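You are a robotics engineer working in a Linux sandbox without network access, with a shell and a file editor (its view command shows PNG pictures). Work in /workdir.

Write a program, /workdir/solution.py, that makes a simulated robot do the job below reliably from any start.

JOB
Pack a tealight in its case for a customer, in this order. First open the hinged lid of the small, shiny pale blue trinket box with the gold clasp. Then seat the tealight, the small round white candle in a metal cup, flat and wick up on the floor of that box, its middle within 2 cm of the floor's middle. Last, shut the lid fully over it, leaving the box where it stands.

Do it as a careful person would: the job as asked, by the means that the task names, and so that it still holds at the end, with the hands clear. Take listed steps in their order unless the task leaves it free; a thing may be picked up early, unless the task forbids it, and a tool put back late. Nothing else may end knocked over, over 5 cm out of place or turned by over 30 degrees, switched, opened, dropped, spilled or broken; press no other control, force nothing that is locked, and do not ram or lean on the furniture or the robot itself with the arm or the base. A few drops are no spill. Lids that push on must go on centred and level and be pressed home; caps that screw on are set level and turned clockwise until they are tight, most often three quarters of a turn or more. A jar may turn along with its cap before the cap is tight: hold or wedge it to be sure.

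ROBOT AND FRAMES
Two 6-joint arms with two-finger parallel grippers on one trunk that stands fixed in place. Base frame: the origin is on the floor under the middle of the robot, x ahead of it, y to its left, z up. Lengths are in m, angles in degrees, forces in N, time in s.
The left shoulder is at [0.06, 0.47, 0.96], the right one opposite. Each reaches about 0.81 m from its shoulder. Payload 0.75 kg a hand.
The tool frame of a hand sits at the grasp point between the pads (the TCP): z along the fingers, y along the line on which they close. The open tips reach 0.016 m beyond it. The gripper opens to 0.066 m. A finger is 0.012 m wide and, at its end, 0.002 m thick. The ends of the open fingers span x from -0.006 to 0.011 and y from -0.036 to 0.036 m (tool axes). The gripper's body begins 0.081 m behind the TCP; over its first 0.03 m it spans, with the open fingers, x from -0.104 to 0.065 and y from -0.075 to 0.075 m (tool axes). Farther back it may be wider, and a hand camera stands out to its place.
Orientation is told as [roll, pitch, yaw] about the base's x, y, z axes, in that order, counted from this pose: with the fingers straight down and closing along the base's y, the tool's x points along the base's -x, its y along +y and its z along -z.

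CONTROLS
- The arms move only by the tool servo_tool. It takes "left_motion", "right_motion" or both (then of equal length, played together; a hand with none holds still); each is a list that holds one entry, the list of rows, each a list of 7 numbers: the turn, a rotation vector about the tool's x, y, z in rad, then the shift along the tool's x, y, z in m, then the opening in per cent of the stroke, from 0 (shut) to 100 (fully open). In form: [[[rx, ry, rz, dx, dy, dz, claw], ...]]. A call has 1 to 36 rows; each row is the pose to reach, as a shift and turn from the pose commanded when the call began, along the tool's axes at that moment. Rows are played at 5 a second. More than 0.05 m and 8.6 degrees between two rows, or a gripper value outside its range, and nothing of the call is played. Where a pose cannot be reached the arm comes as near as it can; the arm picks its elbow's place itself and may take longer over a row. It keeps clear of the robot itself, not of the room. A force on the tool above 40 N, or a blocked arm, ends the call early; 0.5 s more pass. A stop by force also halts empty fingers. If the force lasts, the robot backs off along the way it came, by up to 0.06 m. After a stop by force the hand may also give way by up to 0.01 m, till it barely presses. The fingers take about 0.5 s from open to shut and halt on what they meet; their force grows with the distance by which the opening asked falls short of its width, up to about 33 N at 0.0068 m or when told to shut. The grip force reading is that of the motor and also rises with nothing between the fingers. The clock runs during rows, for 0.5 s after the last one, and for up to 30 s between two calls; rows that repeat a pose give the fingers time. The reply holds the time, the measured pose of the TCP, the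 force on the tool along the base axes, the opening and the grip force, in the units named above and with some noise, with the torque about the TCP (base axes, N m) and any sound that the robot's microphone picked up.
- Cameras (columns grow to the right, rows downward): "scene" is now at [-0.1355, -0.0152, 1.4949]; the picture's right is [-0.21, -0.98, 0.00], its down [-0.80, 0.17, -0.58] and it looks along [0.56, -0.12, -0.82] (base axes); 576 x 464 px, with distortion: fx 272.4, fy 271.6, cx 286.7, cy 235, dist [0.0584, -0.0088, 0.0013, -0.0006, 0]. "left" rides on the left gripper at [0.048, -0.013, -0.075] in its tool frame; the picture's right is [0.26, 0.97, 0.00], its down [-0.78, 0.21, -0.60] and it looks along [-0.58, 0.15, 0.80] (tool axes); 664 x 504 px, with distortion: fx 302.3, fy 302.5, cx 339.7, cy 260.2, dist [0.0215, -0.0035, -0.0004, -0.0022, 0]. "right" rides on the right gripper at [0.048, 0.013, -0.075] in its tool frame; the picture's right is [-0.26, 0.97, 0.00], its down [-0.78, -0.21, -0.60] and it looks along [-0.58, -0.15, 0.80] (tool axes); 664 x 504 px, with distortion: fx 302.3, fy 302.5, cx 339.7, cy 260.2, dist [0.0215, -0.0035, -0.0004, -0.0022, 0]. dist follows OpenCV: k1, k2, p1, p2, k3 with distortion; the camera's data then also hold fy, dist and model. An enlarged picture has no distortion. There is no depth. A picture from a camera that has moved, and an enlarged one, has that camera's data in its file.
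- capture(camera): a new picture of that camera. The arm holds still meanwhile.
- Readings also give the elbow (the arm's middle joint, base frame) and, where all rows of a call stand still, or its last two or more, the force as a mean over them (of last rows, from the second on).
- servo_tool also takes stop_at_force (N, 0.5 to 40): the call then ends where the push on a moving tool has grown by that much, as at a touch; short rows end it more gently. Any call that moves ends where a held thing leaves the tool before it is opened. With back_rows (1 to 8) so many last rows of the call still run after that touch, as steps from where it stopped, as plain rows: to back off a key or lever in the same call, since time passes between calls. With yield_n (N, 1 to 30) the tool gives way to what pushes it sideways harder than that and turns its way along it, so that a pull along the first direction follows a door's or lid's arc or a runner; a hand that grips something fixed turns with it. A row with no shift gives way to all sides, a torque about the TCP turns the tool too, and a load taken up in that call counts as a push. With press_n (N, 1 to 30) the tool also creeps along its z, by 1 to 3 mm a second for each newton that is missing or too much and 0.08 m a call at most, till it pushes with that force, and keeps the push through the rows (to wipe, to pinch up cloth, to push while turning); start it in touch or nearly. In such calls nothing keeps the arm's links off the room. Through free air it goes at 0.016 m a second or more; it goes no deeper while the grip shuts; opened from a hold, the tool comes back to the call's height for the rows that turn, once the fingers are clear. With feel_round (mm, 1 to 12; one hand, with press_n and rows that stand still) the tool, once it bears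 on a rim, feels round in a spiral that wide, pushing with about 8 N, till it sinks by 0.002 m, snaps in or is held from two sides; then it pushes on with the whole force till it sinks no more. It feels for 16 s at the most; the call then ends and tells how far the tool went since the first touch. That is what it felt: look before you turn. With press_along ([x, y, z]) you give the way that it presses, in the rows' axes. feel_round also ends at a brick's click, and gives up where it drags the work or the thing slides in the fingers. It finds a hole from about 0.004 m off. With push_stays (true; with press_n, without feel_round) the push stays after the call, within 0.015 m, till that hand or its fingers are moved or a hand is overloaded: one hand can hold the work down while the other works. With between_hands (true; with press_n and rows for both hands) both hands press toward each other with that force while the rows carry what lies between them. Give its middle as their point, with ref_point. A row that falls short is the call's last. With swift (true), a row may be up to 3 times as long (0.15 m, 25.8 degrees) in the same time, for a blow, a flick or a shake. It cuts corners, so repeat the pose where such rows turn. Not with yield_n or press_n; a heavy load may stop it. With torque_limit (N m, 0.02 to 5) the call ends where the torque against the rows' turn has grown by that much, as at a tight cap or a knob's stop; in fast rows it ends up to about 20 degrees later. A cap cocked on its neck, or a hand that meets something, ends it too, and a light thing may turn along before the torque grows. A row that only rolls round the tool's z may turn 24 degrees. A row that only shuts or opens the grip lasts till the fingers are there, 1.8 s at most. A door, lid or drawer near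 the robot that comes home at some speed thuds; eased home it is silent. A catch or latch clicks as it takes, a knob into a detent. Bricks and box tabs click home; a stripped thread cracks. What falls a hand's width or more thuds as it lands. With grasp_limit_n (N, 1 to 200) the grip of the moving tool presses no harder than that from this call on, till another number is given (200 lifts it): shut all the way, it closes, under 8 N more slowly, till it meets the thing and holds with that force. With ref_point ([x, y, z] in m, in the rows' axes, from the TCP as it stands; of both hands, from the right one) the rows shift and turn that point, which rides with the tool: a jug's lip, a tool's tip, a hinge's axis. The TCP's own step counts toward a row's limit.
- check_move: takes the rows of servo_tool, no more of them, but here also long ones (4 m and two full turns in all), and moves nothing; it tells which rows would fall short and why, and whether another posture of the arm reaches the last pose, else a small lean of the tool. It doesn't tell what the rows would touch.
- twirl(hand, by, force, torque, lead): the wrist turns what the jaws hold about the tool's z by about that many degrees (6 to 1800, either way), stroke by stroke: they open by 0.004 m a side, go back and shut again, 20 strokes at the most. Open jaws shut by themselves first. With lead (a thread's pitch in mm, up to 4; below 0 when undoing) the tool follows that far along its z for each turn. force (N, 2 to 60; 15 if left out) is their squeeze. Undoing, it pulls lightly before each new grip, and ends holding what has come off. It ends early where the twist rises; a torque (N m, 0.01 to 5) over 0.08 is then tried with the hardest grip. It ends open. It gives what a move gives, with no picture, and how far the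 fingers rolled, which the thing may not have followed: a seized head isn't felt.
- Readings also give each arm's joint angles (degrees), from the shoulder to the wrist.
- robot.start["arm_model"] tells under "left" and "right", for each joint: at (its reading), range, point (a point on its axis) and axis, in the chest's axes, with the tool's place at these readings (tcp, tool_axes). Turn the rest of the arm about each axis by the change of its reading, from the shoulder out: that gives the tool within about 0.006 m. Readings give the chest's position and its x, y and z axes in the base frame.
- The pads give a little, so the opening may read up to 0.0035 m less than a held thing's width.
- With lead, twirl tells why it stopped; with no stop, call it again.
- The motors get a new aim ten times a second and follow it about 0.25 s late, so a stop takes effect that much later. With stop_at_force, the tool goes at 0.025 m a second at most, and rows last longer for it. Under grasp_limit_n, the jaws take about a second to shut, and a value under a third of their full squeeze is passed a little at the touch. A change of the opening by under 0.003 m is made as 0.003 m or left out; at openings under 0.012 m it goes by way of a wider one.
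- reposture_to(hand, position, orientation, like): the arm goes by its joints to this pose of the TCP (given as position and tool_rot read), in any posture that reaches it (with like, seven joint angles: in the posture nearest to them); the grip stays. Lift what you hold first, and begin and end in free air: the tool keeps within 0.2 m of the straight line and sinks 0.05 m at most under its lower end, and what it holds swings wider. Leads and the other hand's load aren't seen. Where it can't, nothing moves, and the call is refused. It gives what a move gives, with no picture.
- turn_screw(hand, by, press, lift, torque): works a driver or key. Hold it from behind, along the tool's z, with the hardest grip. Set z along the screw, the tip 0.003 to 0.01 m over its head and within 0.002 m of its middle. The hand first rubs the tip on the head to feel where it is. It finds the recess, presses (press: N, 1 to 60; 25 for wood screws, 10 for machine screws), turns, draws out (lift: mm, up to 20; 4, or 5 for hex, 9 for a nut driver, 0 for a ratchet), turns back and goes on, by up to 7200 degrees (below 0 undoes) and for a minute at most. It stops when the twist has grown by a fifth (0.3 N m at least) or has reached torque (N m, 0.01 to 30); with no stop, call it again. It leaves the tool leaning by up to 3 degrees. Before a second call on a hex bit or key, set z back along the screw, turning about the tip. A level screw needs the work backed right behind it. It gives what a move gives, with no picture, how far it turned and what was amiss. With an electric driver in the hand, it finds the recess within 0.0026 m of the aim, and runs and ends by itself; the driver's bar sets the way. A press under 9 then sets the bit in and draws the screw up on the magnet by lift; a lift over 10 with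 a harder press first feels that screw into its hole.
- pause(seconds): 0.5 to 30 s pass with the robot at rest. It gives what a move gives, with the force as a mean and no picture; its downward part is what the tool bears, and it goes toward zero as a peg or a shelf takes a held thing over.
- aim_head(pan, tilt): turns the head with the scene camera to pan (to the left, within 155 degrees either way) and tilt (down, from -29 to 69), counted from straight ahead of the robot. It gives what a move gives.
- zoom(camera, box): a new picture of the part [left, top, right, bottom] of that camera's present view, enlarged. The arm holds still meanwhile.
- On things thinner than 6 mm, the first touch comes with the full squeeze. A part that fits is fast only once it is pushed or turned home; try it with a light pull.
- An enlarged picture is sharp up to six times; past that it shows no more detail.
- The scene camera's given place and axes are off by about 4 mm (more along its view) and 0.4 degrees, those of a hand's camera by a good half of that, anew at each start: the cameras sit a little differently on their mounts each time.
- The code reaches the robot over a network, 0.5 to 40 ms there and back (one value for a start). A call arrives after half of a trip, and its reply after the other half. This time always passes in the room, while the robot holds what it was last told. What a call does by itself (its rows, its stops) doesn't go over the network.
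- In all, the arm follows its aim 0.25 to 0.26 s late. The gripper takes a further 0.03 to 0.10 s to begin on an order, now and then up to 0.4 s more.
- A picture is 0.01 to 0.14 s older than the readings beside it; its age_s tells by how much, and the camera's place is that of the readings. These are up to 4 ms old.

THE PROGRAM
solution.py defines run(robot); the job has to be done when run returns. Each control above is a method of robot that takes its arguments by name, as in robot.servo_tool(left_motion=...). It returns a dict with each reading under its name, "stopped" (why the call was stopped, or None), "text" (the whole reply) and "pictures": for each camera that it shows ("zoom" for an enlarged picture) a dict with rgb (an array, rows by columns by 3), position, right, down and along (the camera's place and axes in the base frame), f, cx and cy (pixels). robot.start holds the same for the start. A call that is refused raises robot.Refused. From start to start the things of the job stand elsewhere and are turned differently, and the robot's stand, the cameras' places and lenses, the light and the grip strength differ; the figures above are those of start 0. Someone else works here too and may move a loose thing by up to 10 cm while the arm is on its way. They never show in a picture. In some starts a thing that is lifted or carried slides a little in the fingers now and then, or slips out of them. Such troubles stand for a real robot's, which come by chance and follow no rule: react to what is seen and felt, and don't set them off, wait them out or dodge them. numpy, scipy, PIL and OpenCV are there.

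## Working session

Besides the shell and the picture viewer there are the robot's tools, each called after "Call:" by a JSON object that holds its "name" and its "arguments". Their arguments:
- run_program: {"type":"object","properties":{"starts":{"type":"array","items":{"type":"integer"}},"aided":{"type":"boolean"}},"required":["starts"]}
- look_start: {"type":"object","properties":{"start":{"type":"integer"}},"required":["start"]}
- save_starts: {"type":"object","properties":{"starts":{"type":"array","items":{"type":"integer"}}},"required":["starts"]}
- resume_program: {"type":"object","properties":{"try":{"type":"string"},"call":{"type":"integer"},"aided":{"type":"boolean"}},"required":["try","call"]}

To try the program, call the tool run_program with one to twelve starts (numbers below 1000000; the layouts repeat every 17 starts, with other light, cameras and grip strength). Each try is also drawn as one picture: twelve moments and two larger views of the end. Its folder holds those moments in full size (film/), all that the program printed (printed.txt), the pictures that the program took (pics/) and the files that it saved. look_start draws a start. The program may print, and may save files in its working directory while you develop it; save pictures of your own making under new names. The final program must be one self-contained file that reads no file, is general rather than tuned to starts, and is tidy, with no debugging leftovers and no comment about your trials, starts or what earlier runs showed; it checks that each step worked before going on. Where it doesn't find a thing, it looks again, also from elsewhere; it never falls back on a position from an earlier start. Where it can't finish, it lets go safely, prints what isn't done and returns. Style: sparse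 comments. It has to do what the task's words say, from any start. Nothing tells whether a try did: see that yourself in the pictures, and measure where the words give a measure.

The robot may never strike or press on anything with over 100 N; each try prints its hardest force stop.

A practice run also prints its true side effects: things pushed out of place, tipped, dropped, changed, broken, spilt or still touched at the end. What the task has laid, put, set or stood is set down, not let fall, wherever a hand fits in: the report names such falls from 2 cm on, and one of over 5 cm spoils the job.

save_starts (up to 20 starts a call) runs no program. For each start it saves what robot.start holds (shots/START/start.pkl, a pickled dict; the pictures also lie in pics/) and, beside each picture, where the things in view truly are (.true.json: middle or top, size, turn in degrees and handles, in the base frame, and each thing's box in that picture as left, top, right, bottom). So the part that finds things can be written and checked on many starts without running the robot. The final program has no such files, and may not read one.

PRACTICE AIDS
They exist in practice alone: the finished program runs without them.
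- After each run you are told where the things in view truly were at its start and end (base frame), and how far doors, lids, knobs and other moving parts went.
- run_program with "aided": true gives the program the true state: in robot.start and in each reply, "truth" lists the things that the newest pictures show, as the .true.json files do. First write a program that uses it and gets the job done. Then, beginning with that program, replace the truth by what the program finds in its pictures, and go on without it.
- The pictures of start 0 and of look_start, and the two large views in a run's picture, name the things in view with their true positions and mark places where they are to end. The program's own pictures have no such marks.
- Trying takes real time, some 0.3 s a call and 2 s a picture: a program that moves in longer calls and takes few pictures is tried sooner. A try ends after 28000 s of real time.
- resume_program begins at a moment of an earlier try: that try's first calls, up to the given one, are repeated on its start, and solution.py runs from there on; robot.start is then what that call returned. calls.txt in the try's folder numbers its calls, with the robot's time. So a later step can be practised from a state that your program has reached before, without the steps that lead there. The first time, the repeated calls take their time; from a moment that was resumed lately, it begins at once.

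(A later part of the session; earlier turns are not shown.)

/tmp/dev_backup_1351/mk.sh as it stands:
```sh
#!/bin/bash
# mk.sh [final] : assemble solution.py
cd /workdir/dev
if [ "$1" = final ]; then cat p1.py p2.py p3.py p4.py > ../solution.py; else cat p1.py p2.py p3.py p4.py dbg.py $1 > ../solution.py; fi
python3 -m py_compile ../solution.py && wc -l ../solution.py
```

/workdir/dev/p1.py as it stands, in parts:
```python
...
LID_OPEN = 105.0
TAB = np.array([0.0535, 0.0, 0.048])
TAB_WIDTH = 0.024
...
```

```bash
cd /workdir/dev; cat p4.py
```

```text
# ---------------------------------------------------------------- the job

def cheapest(plans):
    return min(plans, key=lambda plan: plan.cost)


def clearest(fits):
    return max(fits, key=lambda fit: fit.score)


def is_candle(view, fit):
    wick = min(wick_contrast(view, fit.position, fit.axes), 0.4)
    return fit.seen > 30 and wick > 0.1 and fit.score + wick > 0.85


class Job(Planner):
    HEAD_POSES = ((6, 48), (-16, 52), (28, 50))

    def __init__(self, robot):
        super().__init__()
        self.robot = robot
        self.arms = [Arm(robot, name) for name in ("left", "right")]
        self.head = self.scene = None
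        self.candle = None
        self.laid = self.seated = False

    # Looking with the head

    def zoom(self, point, half):
        reach = half * self.scene.pixels_per_metre(point) * np.array([1, 0.8])
        middle = np.clip(self.scene.project(point), reach, self.scene.size - reach)
        box = [int(v) for v in np.r_[middle - reach, middle + reach]]
        return View(self.robot.zoom(camera="scene", box=box)["pictures"]["zoom"])

    def overviews(self):
        """Pictures of the counter, each with the middle of the area that it shows."""
        for pan, tilt in self.HEAD_POSES:
            if self.head != (pan, tilt):
                self.robot.aim_head(pan=pan, tilt=tilt)
                self.head, self.scene = (pan, tilt), View(self.robot.capture(camera="scene")["pictures"]["scene"])
            middle = WORK_MIDDLE + [0, 0.012 * (pan - self.HEAD_POSES[0][0]), 0]
            yield self.zoom(middle, 0.44), middle

    def box_near(self, guess, lids):
        view = self.zoom(guess.position + 0.05 * UP, 0.17)
        fit = clearest(fit_box(view, guess.position, guess.axes, lid, guess.position,
                               [0.02, 0.02, 0.004, 0, 0, 10, 8 if lid else 3], (24, 16, 10, 6, 4, 3)) for lid in lids)
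        ray = fit.position - view.eye
        return view, fit._replace(position=view.eye + ray * (COUNTER - view.eye[2]) / ray[2],
                                  lid=min(fit.lid, LID_OPEN) if fit.lid > 6 else 0.0)

    def find_box(self):
        if self.box:
            _, fit = self.box_near(self.box, np.linspace(0, LID_OPEN, 11))
            if fit.score > 0.5:
                self.box = fit
                return
        lids = (0, 70, 88, LID_OPEN) if self.box else (0,)
        for overview, middle in self.overviews():
            guess = clearest(box_guesses(overview, middle, WORK_HALF, lid)[0] for lid in lids)
            view, fit = self.box_near(guess, np.linspace(0, LID_OPEN, 11) if self.box else [0])
            if fit.score < 0.5:
                continue
            if fit.lid < 20:
                axes = max((fit.axes, fit.axes @ turn("Z", 180)), key=lambda a: clasp_contrast(view, fit.position, a))
                _, fit = self.box_near(fit._replace(axes=axes), [0])
            self.box = fit
            return
        raise Setback("the trinket box is not to be seen")

    def candle_in(self, overview, middle):
        for guess in candle_guesses(overview, middle + UP * CANDLE_HEIGHT, WORK_HALF, 3):
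            view = self.zoom(guess, 0.1)
            fit = fit_candle(view, guess, np.eye(3), [0.01, 0.01, 0, 0, 0, 0], (14, 9, 6, 4))
            if is_candle(view, fit):
                self.note_candle(fit.position)
                return True
        return False

    def note_candle(self, point):
        self.candle = np.r_[point[:2], COUNTER + FLOOR * self.in_box(point)]

    def find_candle(self):
        for k, (overview, middle) in enumerate(self.overviews()):
            found = self.candle_in(overview, middle)
            if k == 0 and (self.box.lid == 0 or self.clutter is None):
                shapes = [candle_points(self.candle + UP * CANDLE_HEIGHT, np.eye(3))] if found else []
                self.clutter = Clutter(overview, self.box, box_corners(self.box) + shapes)
            if found:
                return
        behind = self.box.position + 0.12 * unit((self.box.position - self.scene.eye) * [1, 1, 0])
        for spot in ([] if self.candle is None else [self.candle]) + [self.box.position, behind]:
            if self.candle_from_above(spot):
                return
        raise Setback("no tealight that stands wick up is to be seen")

    # Looking with a hand

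    def candle_from_above(self, spot):
        arm = min(self.arms, key=lambda arm: length(spot - arm.shoulder))
        outward = spot - arm.shoulder
        axes = tool_axes(np.degrees(np.arctan2(outward[1], outward[0])), 0)
        self.travel(arm, self.viewpoint(arm, spot + 0.14 * UP, axes, spot))
        view = arm.look()
        for guess in candle_guesses(view, spot + UP * CANDLE_HEIGHT, (0.2, 0.2)):
            fit = fit_candle(view, guess, np.eye(3), [0.01] * 3 + [0] * 3, (10, 6, 4, 3))
            if is_candle(view, fit):
                self.note_candle(fit.position)
                return True
        return False

    def sight_box(self, arm, view, rough):
        """Learn where the hand is from how the box looks to it; returns the size of the correction."""
        position, axes = arm.pose()
        box = self.box
        if arm.load is not None:
            view.hidden = arm.blind_spots(arm.load)
        if rough:
            offsets, shift, reaches = np.vstack([np.zeros(3), 0.016 * ring(6)]), 0.012, (30, 20, 12, 8, 5, 3)
        else:
            offsets, shift, reaches = np.zeros((1, 3)), 0.004, (20, 12, 8, 5, 3)
        doubt = [shift] * 3 + [0.7 if arm.sighted else 3] * 3 + [0 if box.lid == 0 else 3 if rough else 1]
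        fits = [fit_box(view, box.position + offset, box.axes, box.lid, position + offset, doubt, reaches)
                for offset in offsets @ view.axes.T]
        likely = 0.04 if arm.sighted else 0.07
        fit = max(fits, key=lambda fit: fit.score - (length(fit.position - box.position) / likely) ** 2)
        if fit.score < 0.4 or length(fit.position - box.position) > likely / 2:
            arm.distrust()
            raise Setback("the box is not where it was")
        spin = box.axes @ fit.axes.T
        arm.correct(box.position + spin @ (position - fit.position), spin @ axes, [0.001] * 3 + [0.6] * 3)
        arm.sighted = True
        self.box = box._replace(lid=min(fit.lid, LID_OPEN + 0.5))
        return length(arm.pose()[0] - position)

    def sight_candle(self, arm, view, rough):
        if self.in_box(self.candle):
            self.sight_box(arm, view, rough)
        top = self.candle + UP * CANDLE_HEIGHT
        for guess in [top] + candle_guesses(view, top, (0.06, 0.06), 3):
            fit = fit_candle(view, guess, np.eye(3), [0.01] * 3 + [2, 2, 0], (20, 12, 8, 5, 3))
            if is_candle(view, fit):
                before, axes = arm.pose()
                if not self.in_box(fit.position):
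                    arm.correct(before + UP * (top[2] - fit.position[2]), axes, [1, 1, 0.002, 90, 90, 90])
                position, turned = arm.pose()
                self.note_candle(position + turned @ axes.T @ (fit.position - before))
                return length(fit.position - top)
        raise Setback("the tealight is not where it was")

    def sight_load(self, arm, view):
        """Check that the tealight is still held, and find how it lies between the fingers."""
        if not arm.holds(2 * CANDLE_RADIUS):
            raise Setback("the tealight has slipped from the fingers")
        position, axes = arm.pose()
        rim = arm.load[:12]
        frame = axes @ np.c_[unit(rim[0] - rim[6]), unit(rim[3] - rim[9]), unit(rim[0] - arm.load[12])]
        fit = fit_candle(view, position + axes @ rim.mean(0), frame, [0.004] * 3 + [6] * 3, (30, 20, 12, 8, 5, 3))
        if fit.score > 0.6:
            arm.load = (candle_points(fit.position, fit.axes) - position) @ axes

    # Moving

    def travel(self, arm, joints):
        for other in self.arms:
            if other is not arm:
                self.park(other)
        arm.parked = False
        arm.settle(self.route(arm, joints, 0.04 if arm.load is None else 0.022), tolerance=0.004)

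    def park(self, arm):
        if not arm.parked:
            if self.clutter:
                arm.follow(self.route(arm, arm.home, 0.05), 0.04)
            arm.reposture(arm.home)
            arm.parked = True

    def survey(self, plan, gap, sight, spot=None):
        """Look at the spot, or else at the box, from near the start of the plan."""
        arm = plan.arm
        if arm.opening != gap:
            arm.open_to(gap)
        self.travel(arm, self.viewpoint(arm, plan.position[0], plan.axes[0], spot))
        sight(arm, arm.look(), True)

    def line_up(self, plan, planning, sight):
        """Bring the hand to the start of the plan, and fit the plan to what its camera sees."""
        arm, change = plan.arm, np.inf
        for _ in range(4):
            if plan.cost > 500:
                raise Setback("no hand can get there safely")
            if change < 0.008:
                return plan
            self.travel(arm, arm.inverse(plan.position[0], plan.axes[0])[0])
            change = sight(arm, arm.look(), False)
            plan = planning(arm, plan.x)
        raise Setback("the hand could not be lined up")

    def back_off(self, arm):
        way, arm.way_out = arm.way_out, arm.way_out[1:]
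        if len(way):
            arm.settle(way, 0.015, 0.01)
        arm.way_out = []

    def swing_lid(self, last):
        def angles():
            lids = self.box.lid + (last - self.box.lid) * np.sin(np.linspace(0, np.pi / 2, 34)) ** 2
            return lids if last > 0 else np.r_[lids[lids > 12], np.arange(min(12, lids[0]), last - 0.1, -0.75)]

        def planning(arm, near=None):
            return self.swing(arm, angles(), near)

        plan = cheapest(map(planning, self.arms))
        self.survey(plan, RELEASE_GAP, self.sight_box)
        if planning(plan.arm, plan.x).cost > 50:
            plan = cheapest(map(planning, self.arms))
            self.survey(plan, RELEASE_GAP, self.sight_box)
        plan = self.line_up(planning(plan.arm, plan.x), planning, self.sight_box)
        arm, lids = plan.arm, angles()
        way = arm.inverse(plan.position, plan.axes)[0]
        arm.way_out = way[:1]
        beside = plan.position[1] + 0.005 * self.outward(lids[0])
        arm.settle([way[0], arm.inverse(beside, plan.axes[1])[0]], 0.012, 0.003)
        arm.settle(way[1:2], 0.012)
        arm.grip(PINCH_FORCE, TAB_WIDTH)
        reached = 0
        while reached < len(lids) - 1:
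            try:
                arm.follow(way[reached + 2:-1], 0.012)
                reached = len(lids) - 1
            except Slip:
                reached = max(reached + 1, length(plan.position[1:-1] - arm.pose()[0]).argmin())
                if not arm.holds(TAB_WIDTH):
                    raise
            finally:
                position, axes = arm.pose()
                self.box = self.box._replace(lid=max(lids[reached], 0.0))
                arm.way_out = arm.inverse(position + self.off_clasp(lids[[reached]], axes), axes)[0]
        arm.open_to(0.042)
        self.back_off(arm)

    def pick_up(self, arm, tilt):
        def planning(arm, near=None):
            return self.handling(arm, self.candle, True, tilt, near)

        inside = self.in_box(self.candle)
        self.survey(planning(arm), RELEASE_GAP + 0.004 if inside else STROKE, self.sight_candle,
                    None if inside else self.candle)
        plan = self.line_up(planning(arm), planning, self.sight_candle)
        way = arm.inverse(plan.position, plan.axes)[0]
        arm.way_out = way[-2::-1]
        arm.settle(way, 0.012)
        self.laid = False
        arm.grip(GRIP_FORCE, 2 * CANDLE_RADIUS)
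        position, axes = arm.pose()
        arm.load = (candle_points(self.candle + UP * CANDLE_HEIGHT, np.eye(3)) - position) @ axes
        self.back_off(arm)
        self.sight_load(arm, arm.look())
        if arm.load[:, 2].mean() > 0.0168:
            raise Setback("the tealight has slid toward the fingertips")

    def set_down(self, arm, foot):
        def planning(arm, near=None):
            return self.handling(arm, foot, False, None, near)

        def sight(arm, view, rough):
            self.sight_load(arm, view)
            return self.sight_box(arm, view, rough) if self.in_box(foot) else 0.0

        plan = self.line_up(planning(arm), planning, sight)
        way = arm.inverse(plan.position, plan.axes)[0]
        arm.way_out = way[-2::-1]
        arm.settle(way[:-1], 0.012, 0.002)
        for height in np.arange(-0.002 if self.in_box(foot) else 0.008, -0.015, -0.003):
            arm.follow(arm.inverse(plan.position[-1:] + height * UP, plan.axes[-1:])[0], 0.005)
            if arm.pose()[0][2] > plan.position[-1, 2] + height + 0.0025:
                break
        arm.open_to(RELEASE_GAP)
        self.candle, arm.load, self.laid = foot, None, self.in_box(foot)
        self.back_off(arm)

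    def hand_over_spot(self, giver, taker, tilt):
        """A free place on the counter that both hands reach."""
        spots = self.clutter.free_spots(0.04)
        spots = spots[self.box_distance(spots + 0.07 * UP, self.box.lid)[0] > 0.055]
        chosen = []
        for spot in spots[np.argsort(np.maximum(length(spots - giver.shoulder), length(spots - taker.shoulder)))]:
            if len(chosen) < 6 and all(length(spot - other) > 0.04 for other in chosen):
                chosen.append(spot)
        if not chosen:
            raise Setback("there is no room to pass the tealight on")
        plans = [(self.handling(giver, spot, True), self.handling(taker, spot, True, tilt), spot) for spot in chosen]
        give, _, spot = min(plans, key=lambda entry: entry[0].cost + entry[1].cost)
        return spot, give.x[1]

    def move_candle(self, puts, floor):
        """Carry the tealight to the floor of the box, by way of the other hand where that is easier."""
        takes = [self.handling(put.arm, self.candle, True, put.x[1]) for put in puts]
        detour = [18 + take.cost for take in takes[::-1]]
        k = int(np.argmin([2 * put.cost + min(take.cost, extra) for put, take, extra in zip(puts, takes, detour)]))
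        arm, other, tilt = self.arms[k], self.arms[1 - k], puts[k].x[1]
        if takes[k].cost > detour[k]:
            spot, giving_tilt = self.hand_over_spot(other, arm, tilt)
            self.pick_up(other, giving_tilt)
            self.set_down(other, spot)
        self.survey(puts[k], STROKE, self.sight_box)
        self.pick_up(arm, tilt)
        self.set_down(arm, floor)
        self.sight_candle(arm, arm.look(), False)

    def seat_candle(self):
        floor = self.box.position + UP * FLOOR
        puts = [self.handling(arm, floor, False) for arm in self.arms]
        if self.laid and self.in_box(self.candle):
            self.survey(cheapest(puts), STROKE, self.sight_candle)
        else:
            self.move_candle(puts, floor)
        self.seated = length(self.candle - floor) < 0.012
        if not self.seated:
            self.laid = False
            raise Setback("the tealight is off the middle of the floor")

    def let_go(self):
        """Free the hands after a setback, without dropping anything."""
        for arm in self.arms:
            if arm.load is not None and arm.holds(2 * CANDLE_RADIUS):
                self.back_off(arm)
                self.set_down(arm, self.candle)
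            elif not arm.parked:
                arm.load = None
                arm.open_to(max(arm.opening, RELEASE_GAP))
                self.back_off(arm)
            self.park(arm)

    def advance(self):
        """Look at how things stand and do the next step; returns True when none is left."""
        for arm in self.arms:
            self.park(arm)
        self.find_box()
        is_open = self.box.lid > 80
        if self.seated and self.box.lid == 0:
            return True
        if self.seated:
            self.swing_lid(-1.5)
            return False
        self.find_candle()
        if is_open:
            self.seat_candle()
        else:
            self.swing_lid(LID_OPEN - 1)
        return False

    def left_to_do(self):
        steps = ["open the lid", "seat the tealight", "shut the lid"]
        return ", ".join(steps[2 if self.seated else 1 if self.box and self.box.lid > 80 else 0:])


def run(robot):
    job = Job(robot)
    troubled = False
    for _ in range(TRIES):
        try:
            if troubled:
                job.let_go()
            troubled = False
            if job.advance():
                print("The tealight is packed and the lid is shut.")
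                return
        except (Setback, robot.Refused) as trouble:
            print(f"Setback: {trouble}.")
            troubled = True
    try:
        job.let_go()
    except (Setback, robot.Refused) as trouble:
        print(f"Setback: {trouble}.")
    print(f"Not done: {job.left_to_do()}.")
```

```bash
cd /workdir/dev; sed -i 's/^TAB = np.array(\[0.0535, 0.0, 0.048\])/TAB = np.array([0.0542, 0.0, 0.0475])/' p1.py; grep -n '^TAB' p1.py; cat dbg.py; cat ev.py; bash mk.sh
```

```text
26:TAB = np.array([0.0542, 0.0, 0.0475])
27:TAB_WIDTH = 0.024


# ---------------------------------------------------------------- dev only
import pickle, traceback, time
np.set_printoptions(suppress=True, precision=1, linewidth=220)
LOG = []; MOVES = []; SAVED = []; OUT = open('dbg.txt', 'w'); NOW = [0.0, 0]; FITS = []
def say(*a): print(f'[{NOW[0]:5.1f} c{NOW[1]}]', *a, file=OUT, flush=True)
class Spy:
    def __init__(s, r): s.r = r; s.start = r.start; s.Refused = r.Refused
    def __getattr__(s, n):
        def f(**k):
            o = getattr(s.r, n)(**k); NOW[0] = o.get('time_s', NOW[0]); NOW[1] += 1; LOG.append((n, k, o))
            if 'heard' in o['text'] or o['stopped']: say('!!', n, o['stopped'], [l for l in o['text'].split('\n') if 'heard' in l])
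            return o
        return f
_fit_edges = fit_edges
def fit_edges(view, image, edges, *a):
    f = _fit_edges(view, image, edges, *a); FITS.append((view, edges, f)); return f
def overlay(tag):
    if not FITS: return
    view = FITS[-1][0]; im = view.rgb[..., ::-1].copy(); im[view.hidden > .5] = im[view.hidden > .5] // 2 + np.array([0, 0, 40], 'u1')
    best = {}
    SAVED.append((tag, NOW[1], {k: getattr(view, k) for k in ('rgb', 'eye', 'axes', 'focal', 'middle', 'dist')}, view.hidden > .5, [(getattr(e, '__qualname__', ''), tuple(f)) for v, e, f in FITS if v is view]))
    for v, e, f in FITS:
        key = getattr(e, '__qualname__', '')
        if v is view and (key not in best or f.score > best[key][1].score): best[key] = (e, f)
    txt = ''
    for key, (e, f) in best.items():
        P = e((view.eye - f.position) @ f.axes, f.lid)[0]
        for u in view.project(f.position + P @ f.axes.T): cv2.circle(im, tuple(int(round(x)) for x in u), 1, (0, 0, 255), -1)
        txt += f' {f.score:.2f}/{f.seen:.0f}' + (f' lid {f.lid:.1f}' if 'box' in key else f' wick {wick_contrast(view, f.position, f.axes):.2f}')
    cv2.putText(im, txt, (5, im.shape[0] - 10), 0, .65, (0, 255, 0), 2); cv2.imwrite(f'o{NOW[1]:03d}_{tag}.jpg', im); FITS.clear()
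    return txt
def wrap(cls, name, after):
    f = getattr(cls, name)
    def g(s, *a, **k):
        r = None
        try:
            r = f(s, *a, **k); return r
        finally: after(s, r, *a, **k)
    setattr(cls, name, g)
def rv(R): return np.degrees(Rotation.from_matrix(R).as_rotvec())
def cal(arm): return f'{arm.name[0]} shift {arm.shift*1e3} dq {arm.offsets}'
def yaw(R): return round(float(np.degrees(np.arctan2(R[1, 0], R[0, 0]))), 1)
wrap(Job, 'box_near', lambda s, r, *a: say('box_near', overlay('scene'), r and (r[1].position*1e3, yaw(r[1].axes))))
wrap(Job, 'candle_in', lambda s, r, *a: say('candle_in', r, overlay('cand'), s.candle is not None and s.candle*1e3))
wrap(Job, 'candle_from_above', lambda s, r, *a: say('above', r, overlay('above'), s.candle is not None and s.candle*1e3))
wrap(Job, 'sight_box', lambda s, r, arm, v, rough: say('sight_box', int(rough), overlay('box'), r and round(r*1e3, 1), cal(arm)))
wrap(Job, 'sight_candle', lambda s, r, arm, v, rough: say('sight_candle', int(rough), overlay('candle'), r and round(r*1e3, 1), s.candle*1e3, 'rel', (s.candle-s.box.position)@s.box.axes*1e3, cal(arm)))
wrap(Job, 'sight_load', lambda s, r, arm, v: say('sight_load', overlay('load'), arm.load is not None and (arm.load.mean(0)*1e3, unit(arm.load[0]-arm.load[12])*57.3), 'gap', arm.gap))
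wrap(Job, 'line_up', lambda s, r, *a: r and say('PLAN', r.arm.name, round(r.cost), r.x*np.where(np.abs(r.x) < .02, 1e3, 1), 'stretch', r.arm.inverse(r.position, r.axes)[1].max().round(3)))
wrap(Job, 'survey', lambda s, r, p, *a: say('survey', p.arm.name, round(p.cost)))
wrap(Job, 'hand_over_spot', lambda s, r, *a: say('spot', r and (r[0]*1e3, r[1])))
wrap(Arm, 'grip', lambda s, r, *a: say('grip', s.name, s.gap, LOG[-1][2][s.name+'_finger_force']))
wrap(Arm, 'open_to', lambda s, r, g: say('open', g, s.gap))
def _fol(s, r, way, step=.025, stride=0):
    MOVES.append((s.name, NOW[1], step, r, s.aim.copy(), s.joints.copy(), np.array(way[-1]), s.opening))
    if step <= .012: say('  follow', step, 'miss', (s.pose()[0]-s.pose(np.array(way[-1]))[0])*1e3, 'z', round(s.pose()[0][2]*1e3, 1), 'dq', s.joints-way[-1], 'gap', s.gap, 'F', LOG[-1][2][s.name+'_force'])
wrap(Arm, 'follow', _fol)
_init = Setback.__init__
def _sb(s, m): say('SETBACK', m); _init(s, m)
Setback.__init__ = _sb
_run = run
def run(robot):
    try: _run(Spy(robot))
    except Exception: traceback.print_exc(file=OUT); traceback.print_exc(limit=-2)
    finally:
        say('end'); pickle.dump((robot.start, LOG), open('log.pkl', 'wb')); pickle.dump((MOVES, SAVED), open('dbg.pkl', 'wb'))
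import pickle,glob,sys,numpy as np
for pat in sys.argv[1:]:
  for run in sorted(glob.glob(f'/workdir/runs/{pat}*')):
    st,LOG=pickle.load(open(run+'/log.pkl','rb'))
    piv=[];off=None;tilt=0;F=0
    for n,k,o in LOG:
        T={t['name']:t for t in o.get('truth',[])}
        L=T.get('blue trinket box lid')
        if L:
            piv.append(L['pivot']); x=np.cross([0,0,1],L['axis']); x/=np.linalg.norm(x); mid=np.array(L['pivot'])+.0445*x
            if 'tealight' in T: d=np.array(T['tealight']['centre'])-mid; off=(round(d@x*1e3),round(d@np.cross([0,0,1],x)*1e3),round(T['tealight']['centre'][2]*1e3))
    piv=np.array(piv)
    txt=open(run+'/dbg.txt').read()
    rel=[l.split('rel')[1].split(']')[0] for l in txt.split('\n') if 'rel [' in l][-1:]
    print(run.split('/')[-1],'off',off,'seen',rel,'moved',round(np.linalg.norm(piv[-1]-piv[0])*1e3) if len(piv) else None,'lift',round((piv[:,2].max()-.965)*1e3) if len(piv) else None,'thud',txt.count('thud'),'slip',txt.count('SETBACK stopped'),'sb',txt.count('SETBACK'))
1247 ../solution.py
```

Call:
{"name": "run_program", "arguments": {"starts": [204,205,206,207,208,209,210,211,212,213,214,215], "aided": true}}

```text
start 204: the program ran to its end; ended at 218 s after 96 calls; force stops 0; side effects: none; picture: runs/031_start204/film.png
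truly, at the start (base frame, m): blue trinket box lid middle [0.329, -0.074, 0.971], turned to -0.0 degrees (shut 0.0, open 105.0); tealight middle [0.415, 0.06, 0.928], turned 27.0 degrees; trinket blue top [0.329, -0.074, 0.925], turned -2.0 degrees; blue trinket box middle [0.329, -0.074, 0.942], turned -2.0 degrees; purple gift box lid middle [0.622, 0.12, 1.036], turned to 0.1 degrees (shut 0.0, open 115.0); gift box middle [0.628, 0.12, 0.977], turned -90.0 degrees
truly, at the end (base frame, m): blue trinket box lid middle [0.329, -0.074, 0.971], turned to -0.0 degrees (shut 0.0, open 105.0); tealight middle [0.329, -0.072, 0.933], turned 133.0 degrees; sponge middle [0.62, -0.35, 0.936]; artificial tulip middle [0.636, 0.716, 0.935], turned -90.0 degrees; orange-handled panda mug middle [0.64, 0.295, 0.96], turned -90.0 degrees
truly, parts that move: blue trinket box lid turns from 0 (shut) to 105 (open) degrees: -0 at the start, -0 to 105 on the way, -0 at the end; purple gift box lid turns from 0 (shut) to 115 (open) degrees: 0.1 at the start, 0.1 to 0.1 on the way, 0.1 at the end; spray bottle trigger turns from 0 (shut) to 20 (open) degrees: -0 at the start, -0 to -0 on the way, -0 at the end
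The tealight is packed and the lid is shut.

start 205: the program ran to its end; ended at 191 s after 92 calls; force stops 0; side effects: none; picture: runs/031_start205/film.png
truly, at the start (base frame, m): blue trinket box lid middle [0.457, -0.035, 0.971], turned to -0.0 degrees (shut 0.0, open 105.0); tealight middle [0.584, 0.269, 0.928], turned -102.0 degrees; blue trinket box middle [0.457, -0.035, 0.942], turned -107.0 degrees
truly, at the end (base frame, m): blue trinket box lid middle [0.47, -0.041, 0.971], turned to -0.0 degrees (shut 0.0, open 105.0); tealight middle [0.472, -0.041, 0.933], turned -166.0 degrees
truly, parts that move: blue trinket box lid turns from 0 (shut) to 105 (open) degrees: -0 at the start, -0 to 105 on the way, -0 at the end; purple gift box lid turns from 0 (shut) to 115 (open) degrees: 0.1 at the start, 0.1 to 0.1 on the way, 0.1 at the end; spray bottle trigger turns from 0 (shut) to 20 (open) degrees: -0 at the start, -0 to -0 on the way, -0 at the end
Setback: stopped in row 31 (right hand): the held thing left the tool; the commanded pose is now the measured one.
Setback: stopped in row 19 (right hand): the held thing left the tool; the commanded pose is now the measured one.
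The tealight is packed and the lid is shut.

start 206: the program ran to its end; ended at 227 s after 103 calls; force stops 0; side effects: none; picture: runs/031_start206/film.png
truly, at the start (base frame, m): blue trinket box lid middle [0.409, -0.07, 0.971], turned to -0.0 degrees (shut 0.0, open 105.0); tealight middle [0.408, 0.28, 0.928], turned -149.0 degrees; blue trinket box middle [0.409, -0.07, 0.942], turned 144.0 degrees; purple gift box lid middle [0.658, 0.17, 1.036], turned to 0.1 degrees (shut 0.0, open 115.0); gift box middle [0.664, 0.17, 0.977], turned -90.0 degrees
truly, at the end (base frame, m): blue trinket box lid middle [0.406, -0.072, 0.971], turned to -0.0 degrees (shut 0.0, open 105.0); tealight middle [0.406, -0.069, 0.933], turned 8.0 degrees; orange-handled panda mug middle [0.676, 0.345, 0.96], turned -90.0 degrees
truly, parts that move: blue trinket box lid turns from 0 (shut) to 105 (open) degrees: -0 at the start, -0 to 105 on the way, -0 at the end; purple gift box lid turns from 0 (shut) to 115 (open) degrees: 0.1 at the start, 0.1 to 0.1 on the way, 0.1 at the end
Setback: the tealight is not where it was.
The tealight is packed and the lid is shut.

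start 207: the program ran to its end; ended at 150 s after 73 calls; force stops 0; side effects: none; picture: runs/031_start207/film.png
truly, at the start (base frame, m): blue trinket box lid middle [0.448, -0.008, 0.971], turned to -0.0 degrees (shut 0.0, open 105.0); tealight middle [0.295, 0.07, 0.928], turned -174.0 degrees; blue trinket box middle [0.448, -0.008, 0.942], turned -144.0 degrees; purple gift box lid middle [0.597, 0.17, 1.036], turned to 0.1 degrees (shut 0.0, open 115.0); gift box middle [0.603, 0.17, 0.977], turned -90.0 degrees
truly, at the end (base frame, m): blue trinket box lid middle [0.45, -0.01, 0.971], turned to -0.0 degrees (shut 0.0, open 105.0); orange-handled panda mug middle [0.615, 0.345, 0.96], turned -90.0 degrees; sponge middle [0.62, -0.3, 0.936]; purple gift box lid middle [0.597, 0.17, 1.036], turned to 0.1 degrees (shut 0.0, open 115.0); artificial tulip middle [0.636, 0.766, 0.935], turned -90.0 degrees
truly, parts that move: blue trinket box lid turns from 0 (shut) to 105 (open) degrees: -0 at the start, -0 to 102.7 on the way, -0 at the end; purple gift box lid turns from 0 (shut) to 115 (open) degrees: 0.1 at the start, 0.1 to 0.1 on the way, 0.1 at the end; spray bottle trigger turns from 0 (shut) to 20 (open) degrees: -0 at the start, -0 to -0 on the way, -0 at the end
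The tealight is packed and the lid is shut.

start 208: the program ran to its end; ended at 137 s after 67 calls; force stops 0; side effects: none; picture: runs/031_start208/film.png
truly, at the start (base frame, m): blue trinket box lid middle [0.429, 0.05, 0.971], turned to -0.0 degrees (shut 0.0, open 105.0); tealight middle [0.347, 0.192, 0.928], turned -44.0 degrees; purple gift box lid middle [0.561, 0.17, 1.036], turned to 0.1 degrees (shut 0.0, open 115.0); blue trinket box middle [0.429, 0.05, 0.942], turned 172.0 degrees; gift box middle [0.567, 0.17, 0.977], turned -90.0 degrees; sponge middle [0.57, -0.3, 0.936]; orange-handled panda mug middle [0.579, 0.345, 0.96], turned -90.0 degrees; water jug middle [0.65, -0.56, 1.005], turned 110.0 degrees; spray bottle trigger middle [0.693, -0.33, 1.145], turned to -0.0 degrees (shut 0.0, open 20.0)
truly, at the end (base frame, m): blue trinket box lid middle [0.43, 0.05, 0.971], turned to -0.0 degrees (shut 0.0, open 105.0); orange-handled panda mug middle [0.579, 0.345, 0.96], turned -90.0 degrees; sponge middle [0.57, -0.3, 0.936]; water jug middle [0.65, -0.56, 1.005], turned 110.0 degrees; artificial tulip middle [0.586, 0.766, 0.935], turned -90.0 degrees; purple gift box lid middle [0.561, 0.17, 1.036], turned to 0.1 degrees (shut 0.0, open 115.0); spray bottle trigger middle [0.693, -0.33, 1.145], turned to -0.0 degrees (shut 0.0, open 20.0); gift box middle [0.567, 0.17, 0.977], turned -90.0 degrees
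truly, parts that move: blue trinket box lid turns from 0 (shut) to 105 (open) degrees: -0 at the start, -0 to 105 on the way, -0 at the end; purple gift box lid turns from 0 (shut) to 115 (open) degrees: 0.1 at the start, 0.1 to 0.1 on the way, 0.1 at the end; spray bottle trigger turns from 0 (shut) to 20 (open) degrees: -0 at the start, -0 to -0 on the way, -0 at the end
The tealight is packed and the lid is shut.

start 209: the program ran to its end; ended at 151 s after 73 calls; force stops 0; side effects: none; picture: runs/031_start209/film.png
truly, at the start (base frame, m): blue trinket box lid middle [0.424, 0.008, 0.971], turned to -0.0 degrees (shut 0.0, open 105.0); tealight middle [0.413, 0.219, 0.928], turned 55.0 degrees; blue trinket box middle [0.424, 0.008, 0.942], turned 142.0 degrees; purple gift box lid middle [0.582, 0.12, 1.036], turned to 0.1 degrees (shut 0.0, open 115.0); gift box middle [0.588, 0.12, 0.977], turned -90.0 degrees; orange-handled panda mug middle [0.6, 0.295, 0.96], turned -90.0 degrees
truly, at the end (base frame, m): blue trinket box lid middle [0.419, 0.001, 0.971], turned to -0.0 degrees (shut 0.0, open 105.0); tealight middle [0.418, -0.006, 0.933], turned -106.0 degrees; trinket blue top [0.418, 0.001, 0.925], turned 142.0 degrees; orange-handled panda mug middle [0.6, 0.295, 0.96], turned -90.0 degrees; sponge middle [0.62, -0.35, 0.936]; artificial tulip middle [0.636, 0.716, 0.935], turned -90.0 degrees
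truly, parts that move: blue trinket box lid turns from 0 (shut) to 105 (open) degrees: -0 at the start, -0 to 101.8 on the way, -0 at the end; purple gift box lid turns from 0 (shut) to 115 (open) degrees: 0.1 at the start, 0.1 to 0.1 on the way, 0.1 at the end; spray bottle trigger turns from 0 (shut) to 20 (open) degrees: -0 at the start, -0 to -0 on the way, -0 at the end
The tealight is packed and the lid is shut.

start 210: the program ran to its end; ended at 211 s after 93 calls; force stops 0; side effects: none; picture: runs/031_start210/film.png
truly, at the start (base frame, m): blue trinket box lid middle [0.388, -0.066, 0.971], turned to -0.0 degrees (shut 0.0, open 105.0); tealight middle [0.402, 0.273, 0.928], turned 149.0 degrees; blue trinket box middle [0.388, -0.066, 0.942], turned 158.0 degrees; purple gift box lid middle [0.642, 0.22, 1.036], turned to 0.1 degrees (shut 0.0, open 115.0); gift box middle [0.648, 0.22, 0.977], turned -90.0 degrees
truly, at the end (base frame, m): blue trinket box lid middle [0.386, -0.071, 0.971], turned to -0.0 degrees (shut 0.0, open 105.0); tealight middle [0.382, -0.075, 0.933], turned -34.0 degrees; orange-handled panda mug middle [0.66, 0.395, 0.96], turned -90.0 degrees; purple gift box lid middle [0.642, 0.22, 1.036], turned to 0.1 degrees (shut 0.0, open 115.0)
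truly, parts that move: blue trinket box lid turns from 0 (shut) to 105 (open) degrees: -0 at the start, -0 to 105 on the way, -0 at the end; purple gift box lid turns from 0 (shut) to 115 (open) degrees: 0.1 at the start, 0.1 to 0.1 on the way, 0.1 at the end; spray bottle trigger turns from 0 (shut) to 20 (open) degrees: -0 at the start, -0 to -0 on the way, -0 at the end
The tealight is packed and the lid is shut.

start 211: the program ran to its end; ended at 194 s after 90 calls; force stops 0; side effects: none; picture: runs/031_start211/film.png
truly, at the start (base frame, m): blue trinket box lid middle [0.454, -0.083, 0.971], turned to -0.0 degrees (shut 0.0, open 105.0); tealight middle [0.365, 0.212, 0.928], turned -147.0 degrees; blue trinket box middle [0.454, -0.083, 0.942], turned 176.0 degrees; purple gift box lid middle [0.605, 0.17, 1.036], turned to 0.1 degrees (shut 0.0, open 115.0); gift box middle [0.611, 0.17, 0.977], turned -90.0 degrees
truly, at the end (base frame, m): blue trinket box lid middle [0.449, -0.093, 0.971], turned to -0.0 degrees (shut 0.0, open 105.0); tealight middle [0.45, -0.096, 0.933], turned -9.0 degrees; trinket blue top [0.449, -0.093, 0.925], turned 175.0 degrees; orange-handled panda mug middle [0.623, 0.345, 0.96], turned -90.0 degrees; sponge middle [0.62, -0.3, 0.936]; artificial tulip middle [0.636, 0.766, 0.935], turned -90.0 degrees; purple gift box lid middle [0.605, 0.17, 1.036], turned to 0.1 degrees (shut 0.0, open 115.0)
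truly, parts that move: blue trinket box lid turns from 0 (shut) to 105 (open) degrees: -0 at the start, -0 to 102.2 on the way, -0 at the end; purple gift box lid turns from 0 (shut) to 115 (open) degrees: 0.1 at the start, 0.1 to 0.1 on the way, 0.1 at the end; spray bottle trigger turns from 0 (shut) to 20 (open) degrees: -0 at the start, -0 to -0 on the way, -0 at the end
Setback: stopped in row 23 (right hand): the held thing left the tool; the commanded pose is now the measured one.
The tealight is packed and the lid is shut.

start 212: the program ran to its end; ended at 144 s after 65 calls; force stops 0; side effects: none; picture: runs/031_start212/film.png
truly, at the start (base frame, m): blue trinket box lid middle [0.355, 0.08, 0.971], turned to -0.0 degrees (shut 0.0, open 105.0); tealight middle [0.376, 0.221, 0.928], turned 21.0 degrees; blue trinket box middle [0.355, 0.08, 0.942], turned 137.0 degrees; purple gift box lid middle [0.649, 0.272, 1.036], turned to 0.1 degrees (shut 0.0, open 115.0); gift box middle [0.655, 0.272, 0.977], turned -90.0 degrees; water jug middle [0.7, -0.51, 1.005], turned 110.0 degrees; sponge middle [0.62, -0.25, 0.936]
truly, at the end (base frame, m): blue trinket box lid middle [0.354, 0.079, 0.971], turned to -0.0 degrees (shut 0.0, open 105.0); purple gift box lid middle [0.649, 0.272, 1.036], turned to 0.1 degrees (shut 0.0, open 115.0); orange-handled panda mug middle [0.667, 0.447, 0.96], turned -90.0 degrees; water jug middle [0.7, -0.51, 1.005], turned 110.0 degrees
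truly, parts that move: blue trinket box lid turns from 0 (shut) to 105 (open) degrees: -0 at the start, -0 to 104.8 on the way, -0 at the end; purple gift box lid turns from 0 (shut) to 115 (open) degrees: 0.1 at the start, 0.1 to 0.1 on the way, 0.1 at the end
The tealight is packed and the lid is shut.

start 213: the program ran to its end; ended at 141 s after 66 calls; force stops 0; side effects: none; picture: runs/031_start213/film.png
truly, at the start (base frame, m): blue trinket box lid middle [0.423, -0.012, 0.971], turned to -0.0 degrees (shut 0.0, open 105.0); tealight middle [0.488, 0.242, 0.928], turned -158.0 degrees; blue trinket box middle [0.423, -0.012, 0.942], turned -127.0 degrees; purple gift box lid middle [0.632, 0.17, 1.036], turned to 0.1 degrees (shut 0.0, open 115.0); gift box middle [0.638, 0.17, 0.977], turned -90.0 degrees
truly, at the end (base frame, m): blue trinket box lid middle [0.423, -0.013, 0.971], turned to -0.0 degrees (shut 0.0, open 105.0); orange-handled panda mug middle [0.65, 0.345, 0.96], turned -90.0 degrees
truly, parts that move: blue trinket box lid turns from 0 (shut) to 105 (open) degrees: -0 at the start, -0 to 102.3 on the way, -0 at the end; purple gift box lid turns from 0 (shut) to 115 (open) degrees: 0.1 at the start, 0.1 to 0.1 on the way, 0.1 at the end; spray bottle trigger turns from 0 (shut) to 20 (open) degrees: -0 at the start, -0 to -0 on the way, -0 at the end
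The tealight is packed and the lid is shut.

start 214: the program ran to its end; ended at 152 s after 71 calls; force stops 0; side effects: none; picture: runs/031_start214/film.png
truly, at the start (base frame, m): blue trinket box lid middle [0.394, -0.048, 0.971], turned to -0.0 degrees (shut 0.0, open 105.0); tealight middle [0.398, 0.162, 0.928], turned -74.0 degrees; blue trinket box middle [0.394, -0.048, 0.942], turned -171.0 degrees; purple gift box lid middle [0.583, 0.12, 1.036], turned to 0.1 degrees (shut 0.0, open 115.0); gift box middle [0.589, 0.12, 0.977], turned -90.0 degrees; orange-handled panda mug middle [0.601, 0.295, 0.96], turned -90.0 degrees
truly, at the end (base frame, m): blue trinket box lid middle [0.396, -0.046, 0.971], turned to -0.0 degrees (shut 0.0, open 105.0); sponge middle [0.62, -0.35, 0.936]; orange-handled panda mug middle [0.601, 0.295, 0.96], turned -90.0 degrees; artificial tulip middle [0.636, 0.716, 0.935], turned -90.0 degrees
truly, parts that move: blue trinket box lid turns from 0 (shut) to 105 (open) degrees: -0 at the start, -0 to 105 on the way, -0 at the end; purple gift box lid turns from 0 (shut) to 115 (open) degrees: 0.1 at the start, 0.1 to 0.1 on the way, 0.1 at the end; spray bottle trigger turns from 0 (shut) to 20 (open) degrees: -0 at the start, -0 to -0 on the way, -0 at the end
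The tealight is packed and the lid is shut.

start 215: the program ran to its end; ended at 145 s after 66 calls; force stops 0; side effects: none; picture: runs/031_start215/film.png
truly, at the start (base frame, m): blue trinket box lid middle [0.384, 0.009, 0.971], turned to -0.0 degrees (shut 0.0, open 105.0); tealight middle [0.332, 0.195, 0.928], turned -13.0 degrees; blue trinket box middle [0.384, 0.009, 0.942], turned 173.0 degrees; purple gift box lid middle [0.599, 0.202, 1.036], turned to 0.1 degrees (shut 0.0, open 115.0); gift box middle [0.605, 0.202, 0.977], turned -90.0 degrees; sponge middle [0.57, -0.3, 0.936]; water jug middle [0.65, -0.56, 1.005], turned 110.0 degrees; spray bottle trigger middle [0.693, -0.33, 1.145], turned to -0.0 degrees (shut 0.0, open 20.0); orange-handled panda mug middle [0.617, 0.377, 0.96], turned -90.0 degrees
truly, at the end (base frame, m): blue trinket box lid middle [0.384, 0.011, 0.971], turned to -0.0 degrees (shut 0.0, open 105.0); sponge middle [0.57, -0.3, 0.936]; orange-handled panda mug middle [0.617, 0.377, 0.96], turned -90.0 degrees; water jug middle [0.65, -0.56, 1.005], turned 110.0 degrees; artificial tulip middle [0.586, 0.766, 0.935], turned -90.0 degrees; spray bottle trigger middle [0.693, -0.33, 1.145], turned to -0.0 degrees (shut 0.0, open 20.0); purple gift box lid middle [0.599, 0.202, 1.036], turned to 0.1 degrees (shut 0.0, open 115.0)
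truly, parts that move: blue trinket box lid turns from 0 (shut) to 105 (open) degrees: -0 at the start, -0 to 105 on the way, -0 at the end; purple gift box lid turns from 0 (shut) to 115 (open) degrees: 0.1 at the start, 0.1 to 0.1 on the way, 0.1 at the end; spray bottle trigger turns from 0 (shut) to 20 (open) degrees: -0 at the start, -0 to -0 on the way, -0 at the end
The tealight is packed and the lid is shut.
```

```bash
cd /workdir/dev; python3 ev.py 031; for s in 205 211 206; do echo == $s; grep -E 'PLAN|SETBACK|!!|grip|box_near' ../runs/031_start$s/dbg.txt | cut -c1-210; done
```

```text
031_start204 off (-1, -1, 933) seen [' [-1.9  0.3  5. '] moved 1 lift 0 thud 1 slip 0 sb 0
031_start205 off (-1, -1, 933) seen [' [0.  0.6 5. '] moved 15 lift 1 thud 1 slip 2 sb 2
031_start206 off (3, 1, 933) seen [' [2.5 0.7 5. '] moved 4 lift 0 thud 1 slip 0 sb 1
031_start207 off (0, 3, 933) seen [' [1.4 2.7 5. '] moved 4 lift 1 thud 0 slip 0 sb 0
031_start208 off (0, 0, 933) seen [' [-1.5  0.5  5. '] moved 1 lift 1 thud 0 slip 0 sb 0
031_start209 off (-6, -4, 933) seen [' [-1.9 -3.7  5. '] moved 9 lift 0 thud 0 slip 0 sb 0
031_start210 off (-4, 2, 933) seen [' [-4.7  1.2  5. '] moved 7 lift 0 thud 1 slip 0 sb 0
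031_start211 off (-2, -1, 933) seen [' [-2.6 -0.2  5. '] moved 13 lift 0 thud 1 slip 1 sb 1
031_start212 off (1, 0, 933) seen [' [-0.2 -0.1  5. '] moved 3 lift 0 thud 0 slip 0 sb 0
031_start213 off (-5, 0, 933) seen [' [-3.6  0.3  5. '] moved 0 lift 0 thud 1 slip 0 sb 0
031_start214 off (-4, -1, 933) seen [' [-3.  -1.4  5. '] moved 2 lift 1 thud 1 slip 0 sb 0
031_start215 off (-1, -2, 933) seen [' [-1.6 -1.7  5. '] moved 1 lift 0 thud 1 slip 0 sb 0
== 205
[  3.8 c6] box_near  0.93/198 lid 0.8 (array([454.2, -39.1, 920. ]), 163.2)
[  3.8 c7] box_near  0.93/198 lid 1.0 (array([453.9, -39. , 920. ]), 163.1)
[ 22.4 c14] PLAN right 2 [ 46.7  57.   68.    0.1   2.3 180. ] stretch 0.573
[ 29.7 c19] grip right 0.0241 3.2
[ 37.3 c20] !! servo_tool stopped in row 31 (right hand): the held thing left the tool; the commanded pose is now the measured one []
[ 37.3 c20] SETBACK stopped in row 31 (right hand): the held thing left the tool; the commanded pose is now the measured one
[ 45.7 c25] box_near  0.82/187 lid 100.6 (array([470.3, -45.9, 920. ]), 165.4)
[ 70.2 c34] PLAN left 0 [-8.4 17.2  0.5 -0.7  0.   0. ] stretch 0.55
[ 75.4 c36] grip left 0.0376 12.1
[ 83.2 c40] PLAN left 0 [-11.8  16.1   3.8   0.2   0.    0. ] stretch 0.554
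[119.8 c56] PLAN right 0 [45.8 23.9  0.1  0.6  0.   0. ] stretch 0.57
[127.9 c61] grip right 0.0367 14.7
[138.0 c67] PLAN right 4 [-13.7  21.9   1.7   5.4  -1.   -0.3] stretch 0.581
[152.5 c76] box_near  0.82/187 lid 100.6 (array([470.5, -45.9, 920. ]), 165.4)
[168.5 c80] PLAN right 2 [ 49.5  59.8  70.7  -0.2   1.7 180. ] stretch 0.572
[175.1 c84] grip right 0.0218 3.6
[180.1 c85] !! servo_tool stopped in row 19 (right hand): the held thing left the tool; the commanded pose is now the measured one ['heard: thud']
[180.1 c85] SETBACK stopped in row 19 (right hand): the held thing left the tool; the commanded pose is now the measured one
[191.1 c92] box_near  0.93/197 lid 1.0 (array([467.6, -45.2, 920. ]), 165.8)
== 211
[  5.0 c6] box_near  0.64/200 lid -0.8 (array([457.3, -87. , 920. ]), -93.9)
[  5.0 c7] box_near  0.64/193 lid -0.7 (array([457.1, -88.1, 920. ]), 84.5)
[ 22.3 c14] PLAN right 6 [-23.5 -36.1 -49.   14.5  -0.5   0. ] stretch 0.58
[ 30.7 c20] grip right 0.024 4.1
[ 46.4 c26] box_near  0.70/205 lid 100.7 (array([453. , -97.2, 920. ]), 84.4)
[ 68.4 c32] PLAN left 0 [-104.1   14.7   -0.1   -0.2    0.     0. ] stretch 0.439
[ 74.1 c34] grip left 0.0368 12.9
[ 81.6 c38] PLAN left 0 [-112.6   12.3   15.6    0.2   -0.2   -0.1] stretch 0.561
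[122.6 c56] PLAN right 0 [-67.9 -11.1   0.1   0.    0.    0. ] stretch 0.561
[127.8 c58] grip right 0.0368 12.5
[140.2 c63] PLAN right 16 [ 85.7 -10.   -4.6   8.4  -1.3  -2.3] stretch 0.594
[157.5 c74] box_near  0.71/205 lid 101.5 (array([452.6, -97.2, 920. ]), 84.4)
[174.0 c80] PLAN right 5 [-21.9 -40.7 -60.3  -0.2   0.1   0. ] stretch 0.577
[179.4 c83] grip right 0.024 4.0
[184.9 c84] !! servo_tool stopped in row 23 (right hand): the held thing left the tool; the commanded pose is now the measured one ['heard: thud']
[184.9 c84] SETBACK stopped in row 23 (right hand): the held thing left the tool; the commanded pose is now the measured one
[194.5 c90] box_near  0.65/193 lid -0.6 (array([452.2, -98.2, 920. ]), 83.2)
== 206
[  4.9 c6] box_near  0.81/183 lid 0.2 (array([415.2, -66.1, 920. ]), -125.2)
[  4.9 c7] box_near  0.84/184 lid -0.2 (array([415.4, -66.1, 920. ]), 54.8)
[ 22.4 c14] PLAN right 3 [-18.8 -35.  -50.6  -0.1  -0.3   0. ] stretch 0.572
[ 30.9 c20] grip right 0.0239 3.4
[ 46.5 c26] box_near  0.71/182 lid 105.4 (array([412. , -70.4, 920. ]), 54.8)
[ 61.9 c30] SETBACK the tealight is not where it was
[ 69.1 c34] box_near  0.72/182 lid 105.4 (array([411.8, -70.4, 920. ]), 54.8)
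[ 95.1 c42] PLAN left 0 [-143.6   15.5   -0.    -0.1    0.     0. ] stretch 0.537
[100.1 c44] grip left 0.0369 12.7
[108.0 c48] PLAN left 0 [-137.6   14.4    0.8    0.4   -0.1   -0.1] stretch 0.565
[152.7 c68] PLAN right 5 [-88.  -12.9   2.9   4.1   0.    0. ] stretch 0.584
[159.7 c72] grip right 0.0372 12.3
[171.9 c77] PLAN right 8 [54.6 -5.8 -0.6  5.3  1.2  1.8] stretch 0.585
[189.3 c89] box_near  0.67/183 lid 105.7 (array([411.7, -70.2, 920. ]), 54.9)
[202.8 c93] PLAN right 3 [-17.6 -29.4 -42.7   0.1  -0.4   0. ] stretch 0.572
[208.1 c96] grip right 0.0237 5.6
[218.1 c98] !! servo_tool None ['heard: thud']
[226.5 c103] box_near  0.85/184 lid -0.2 (array([411.6, -68.2, 920. ]), 54.4)
```

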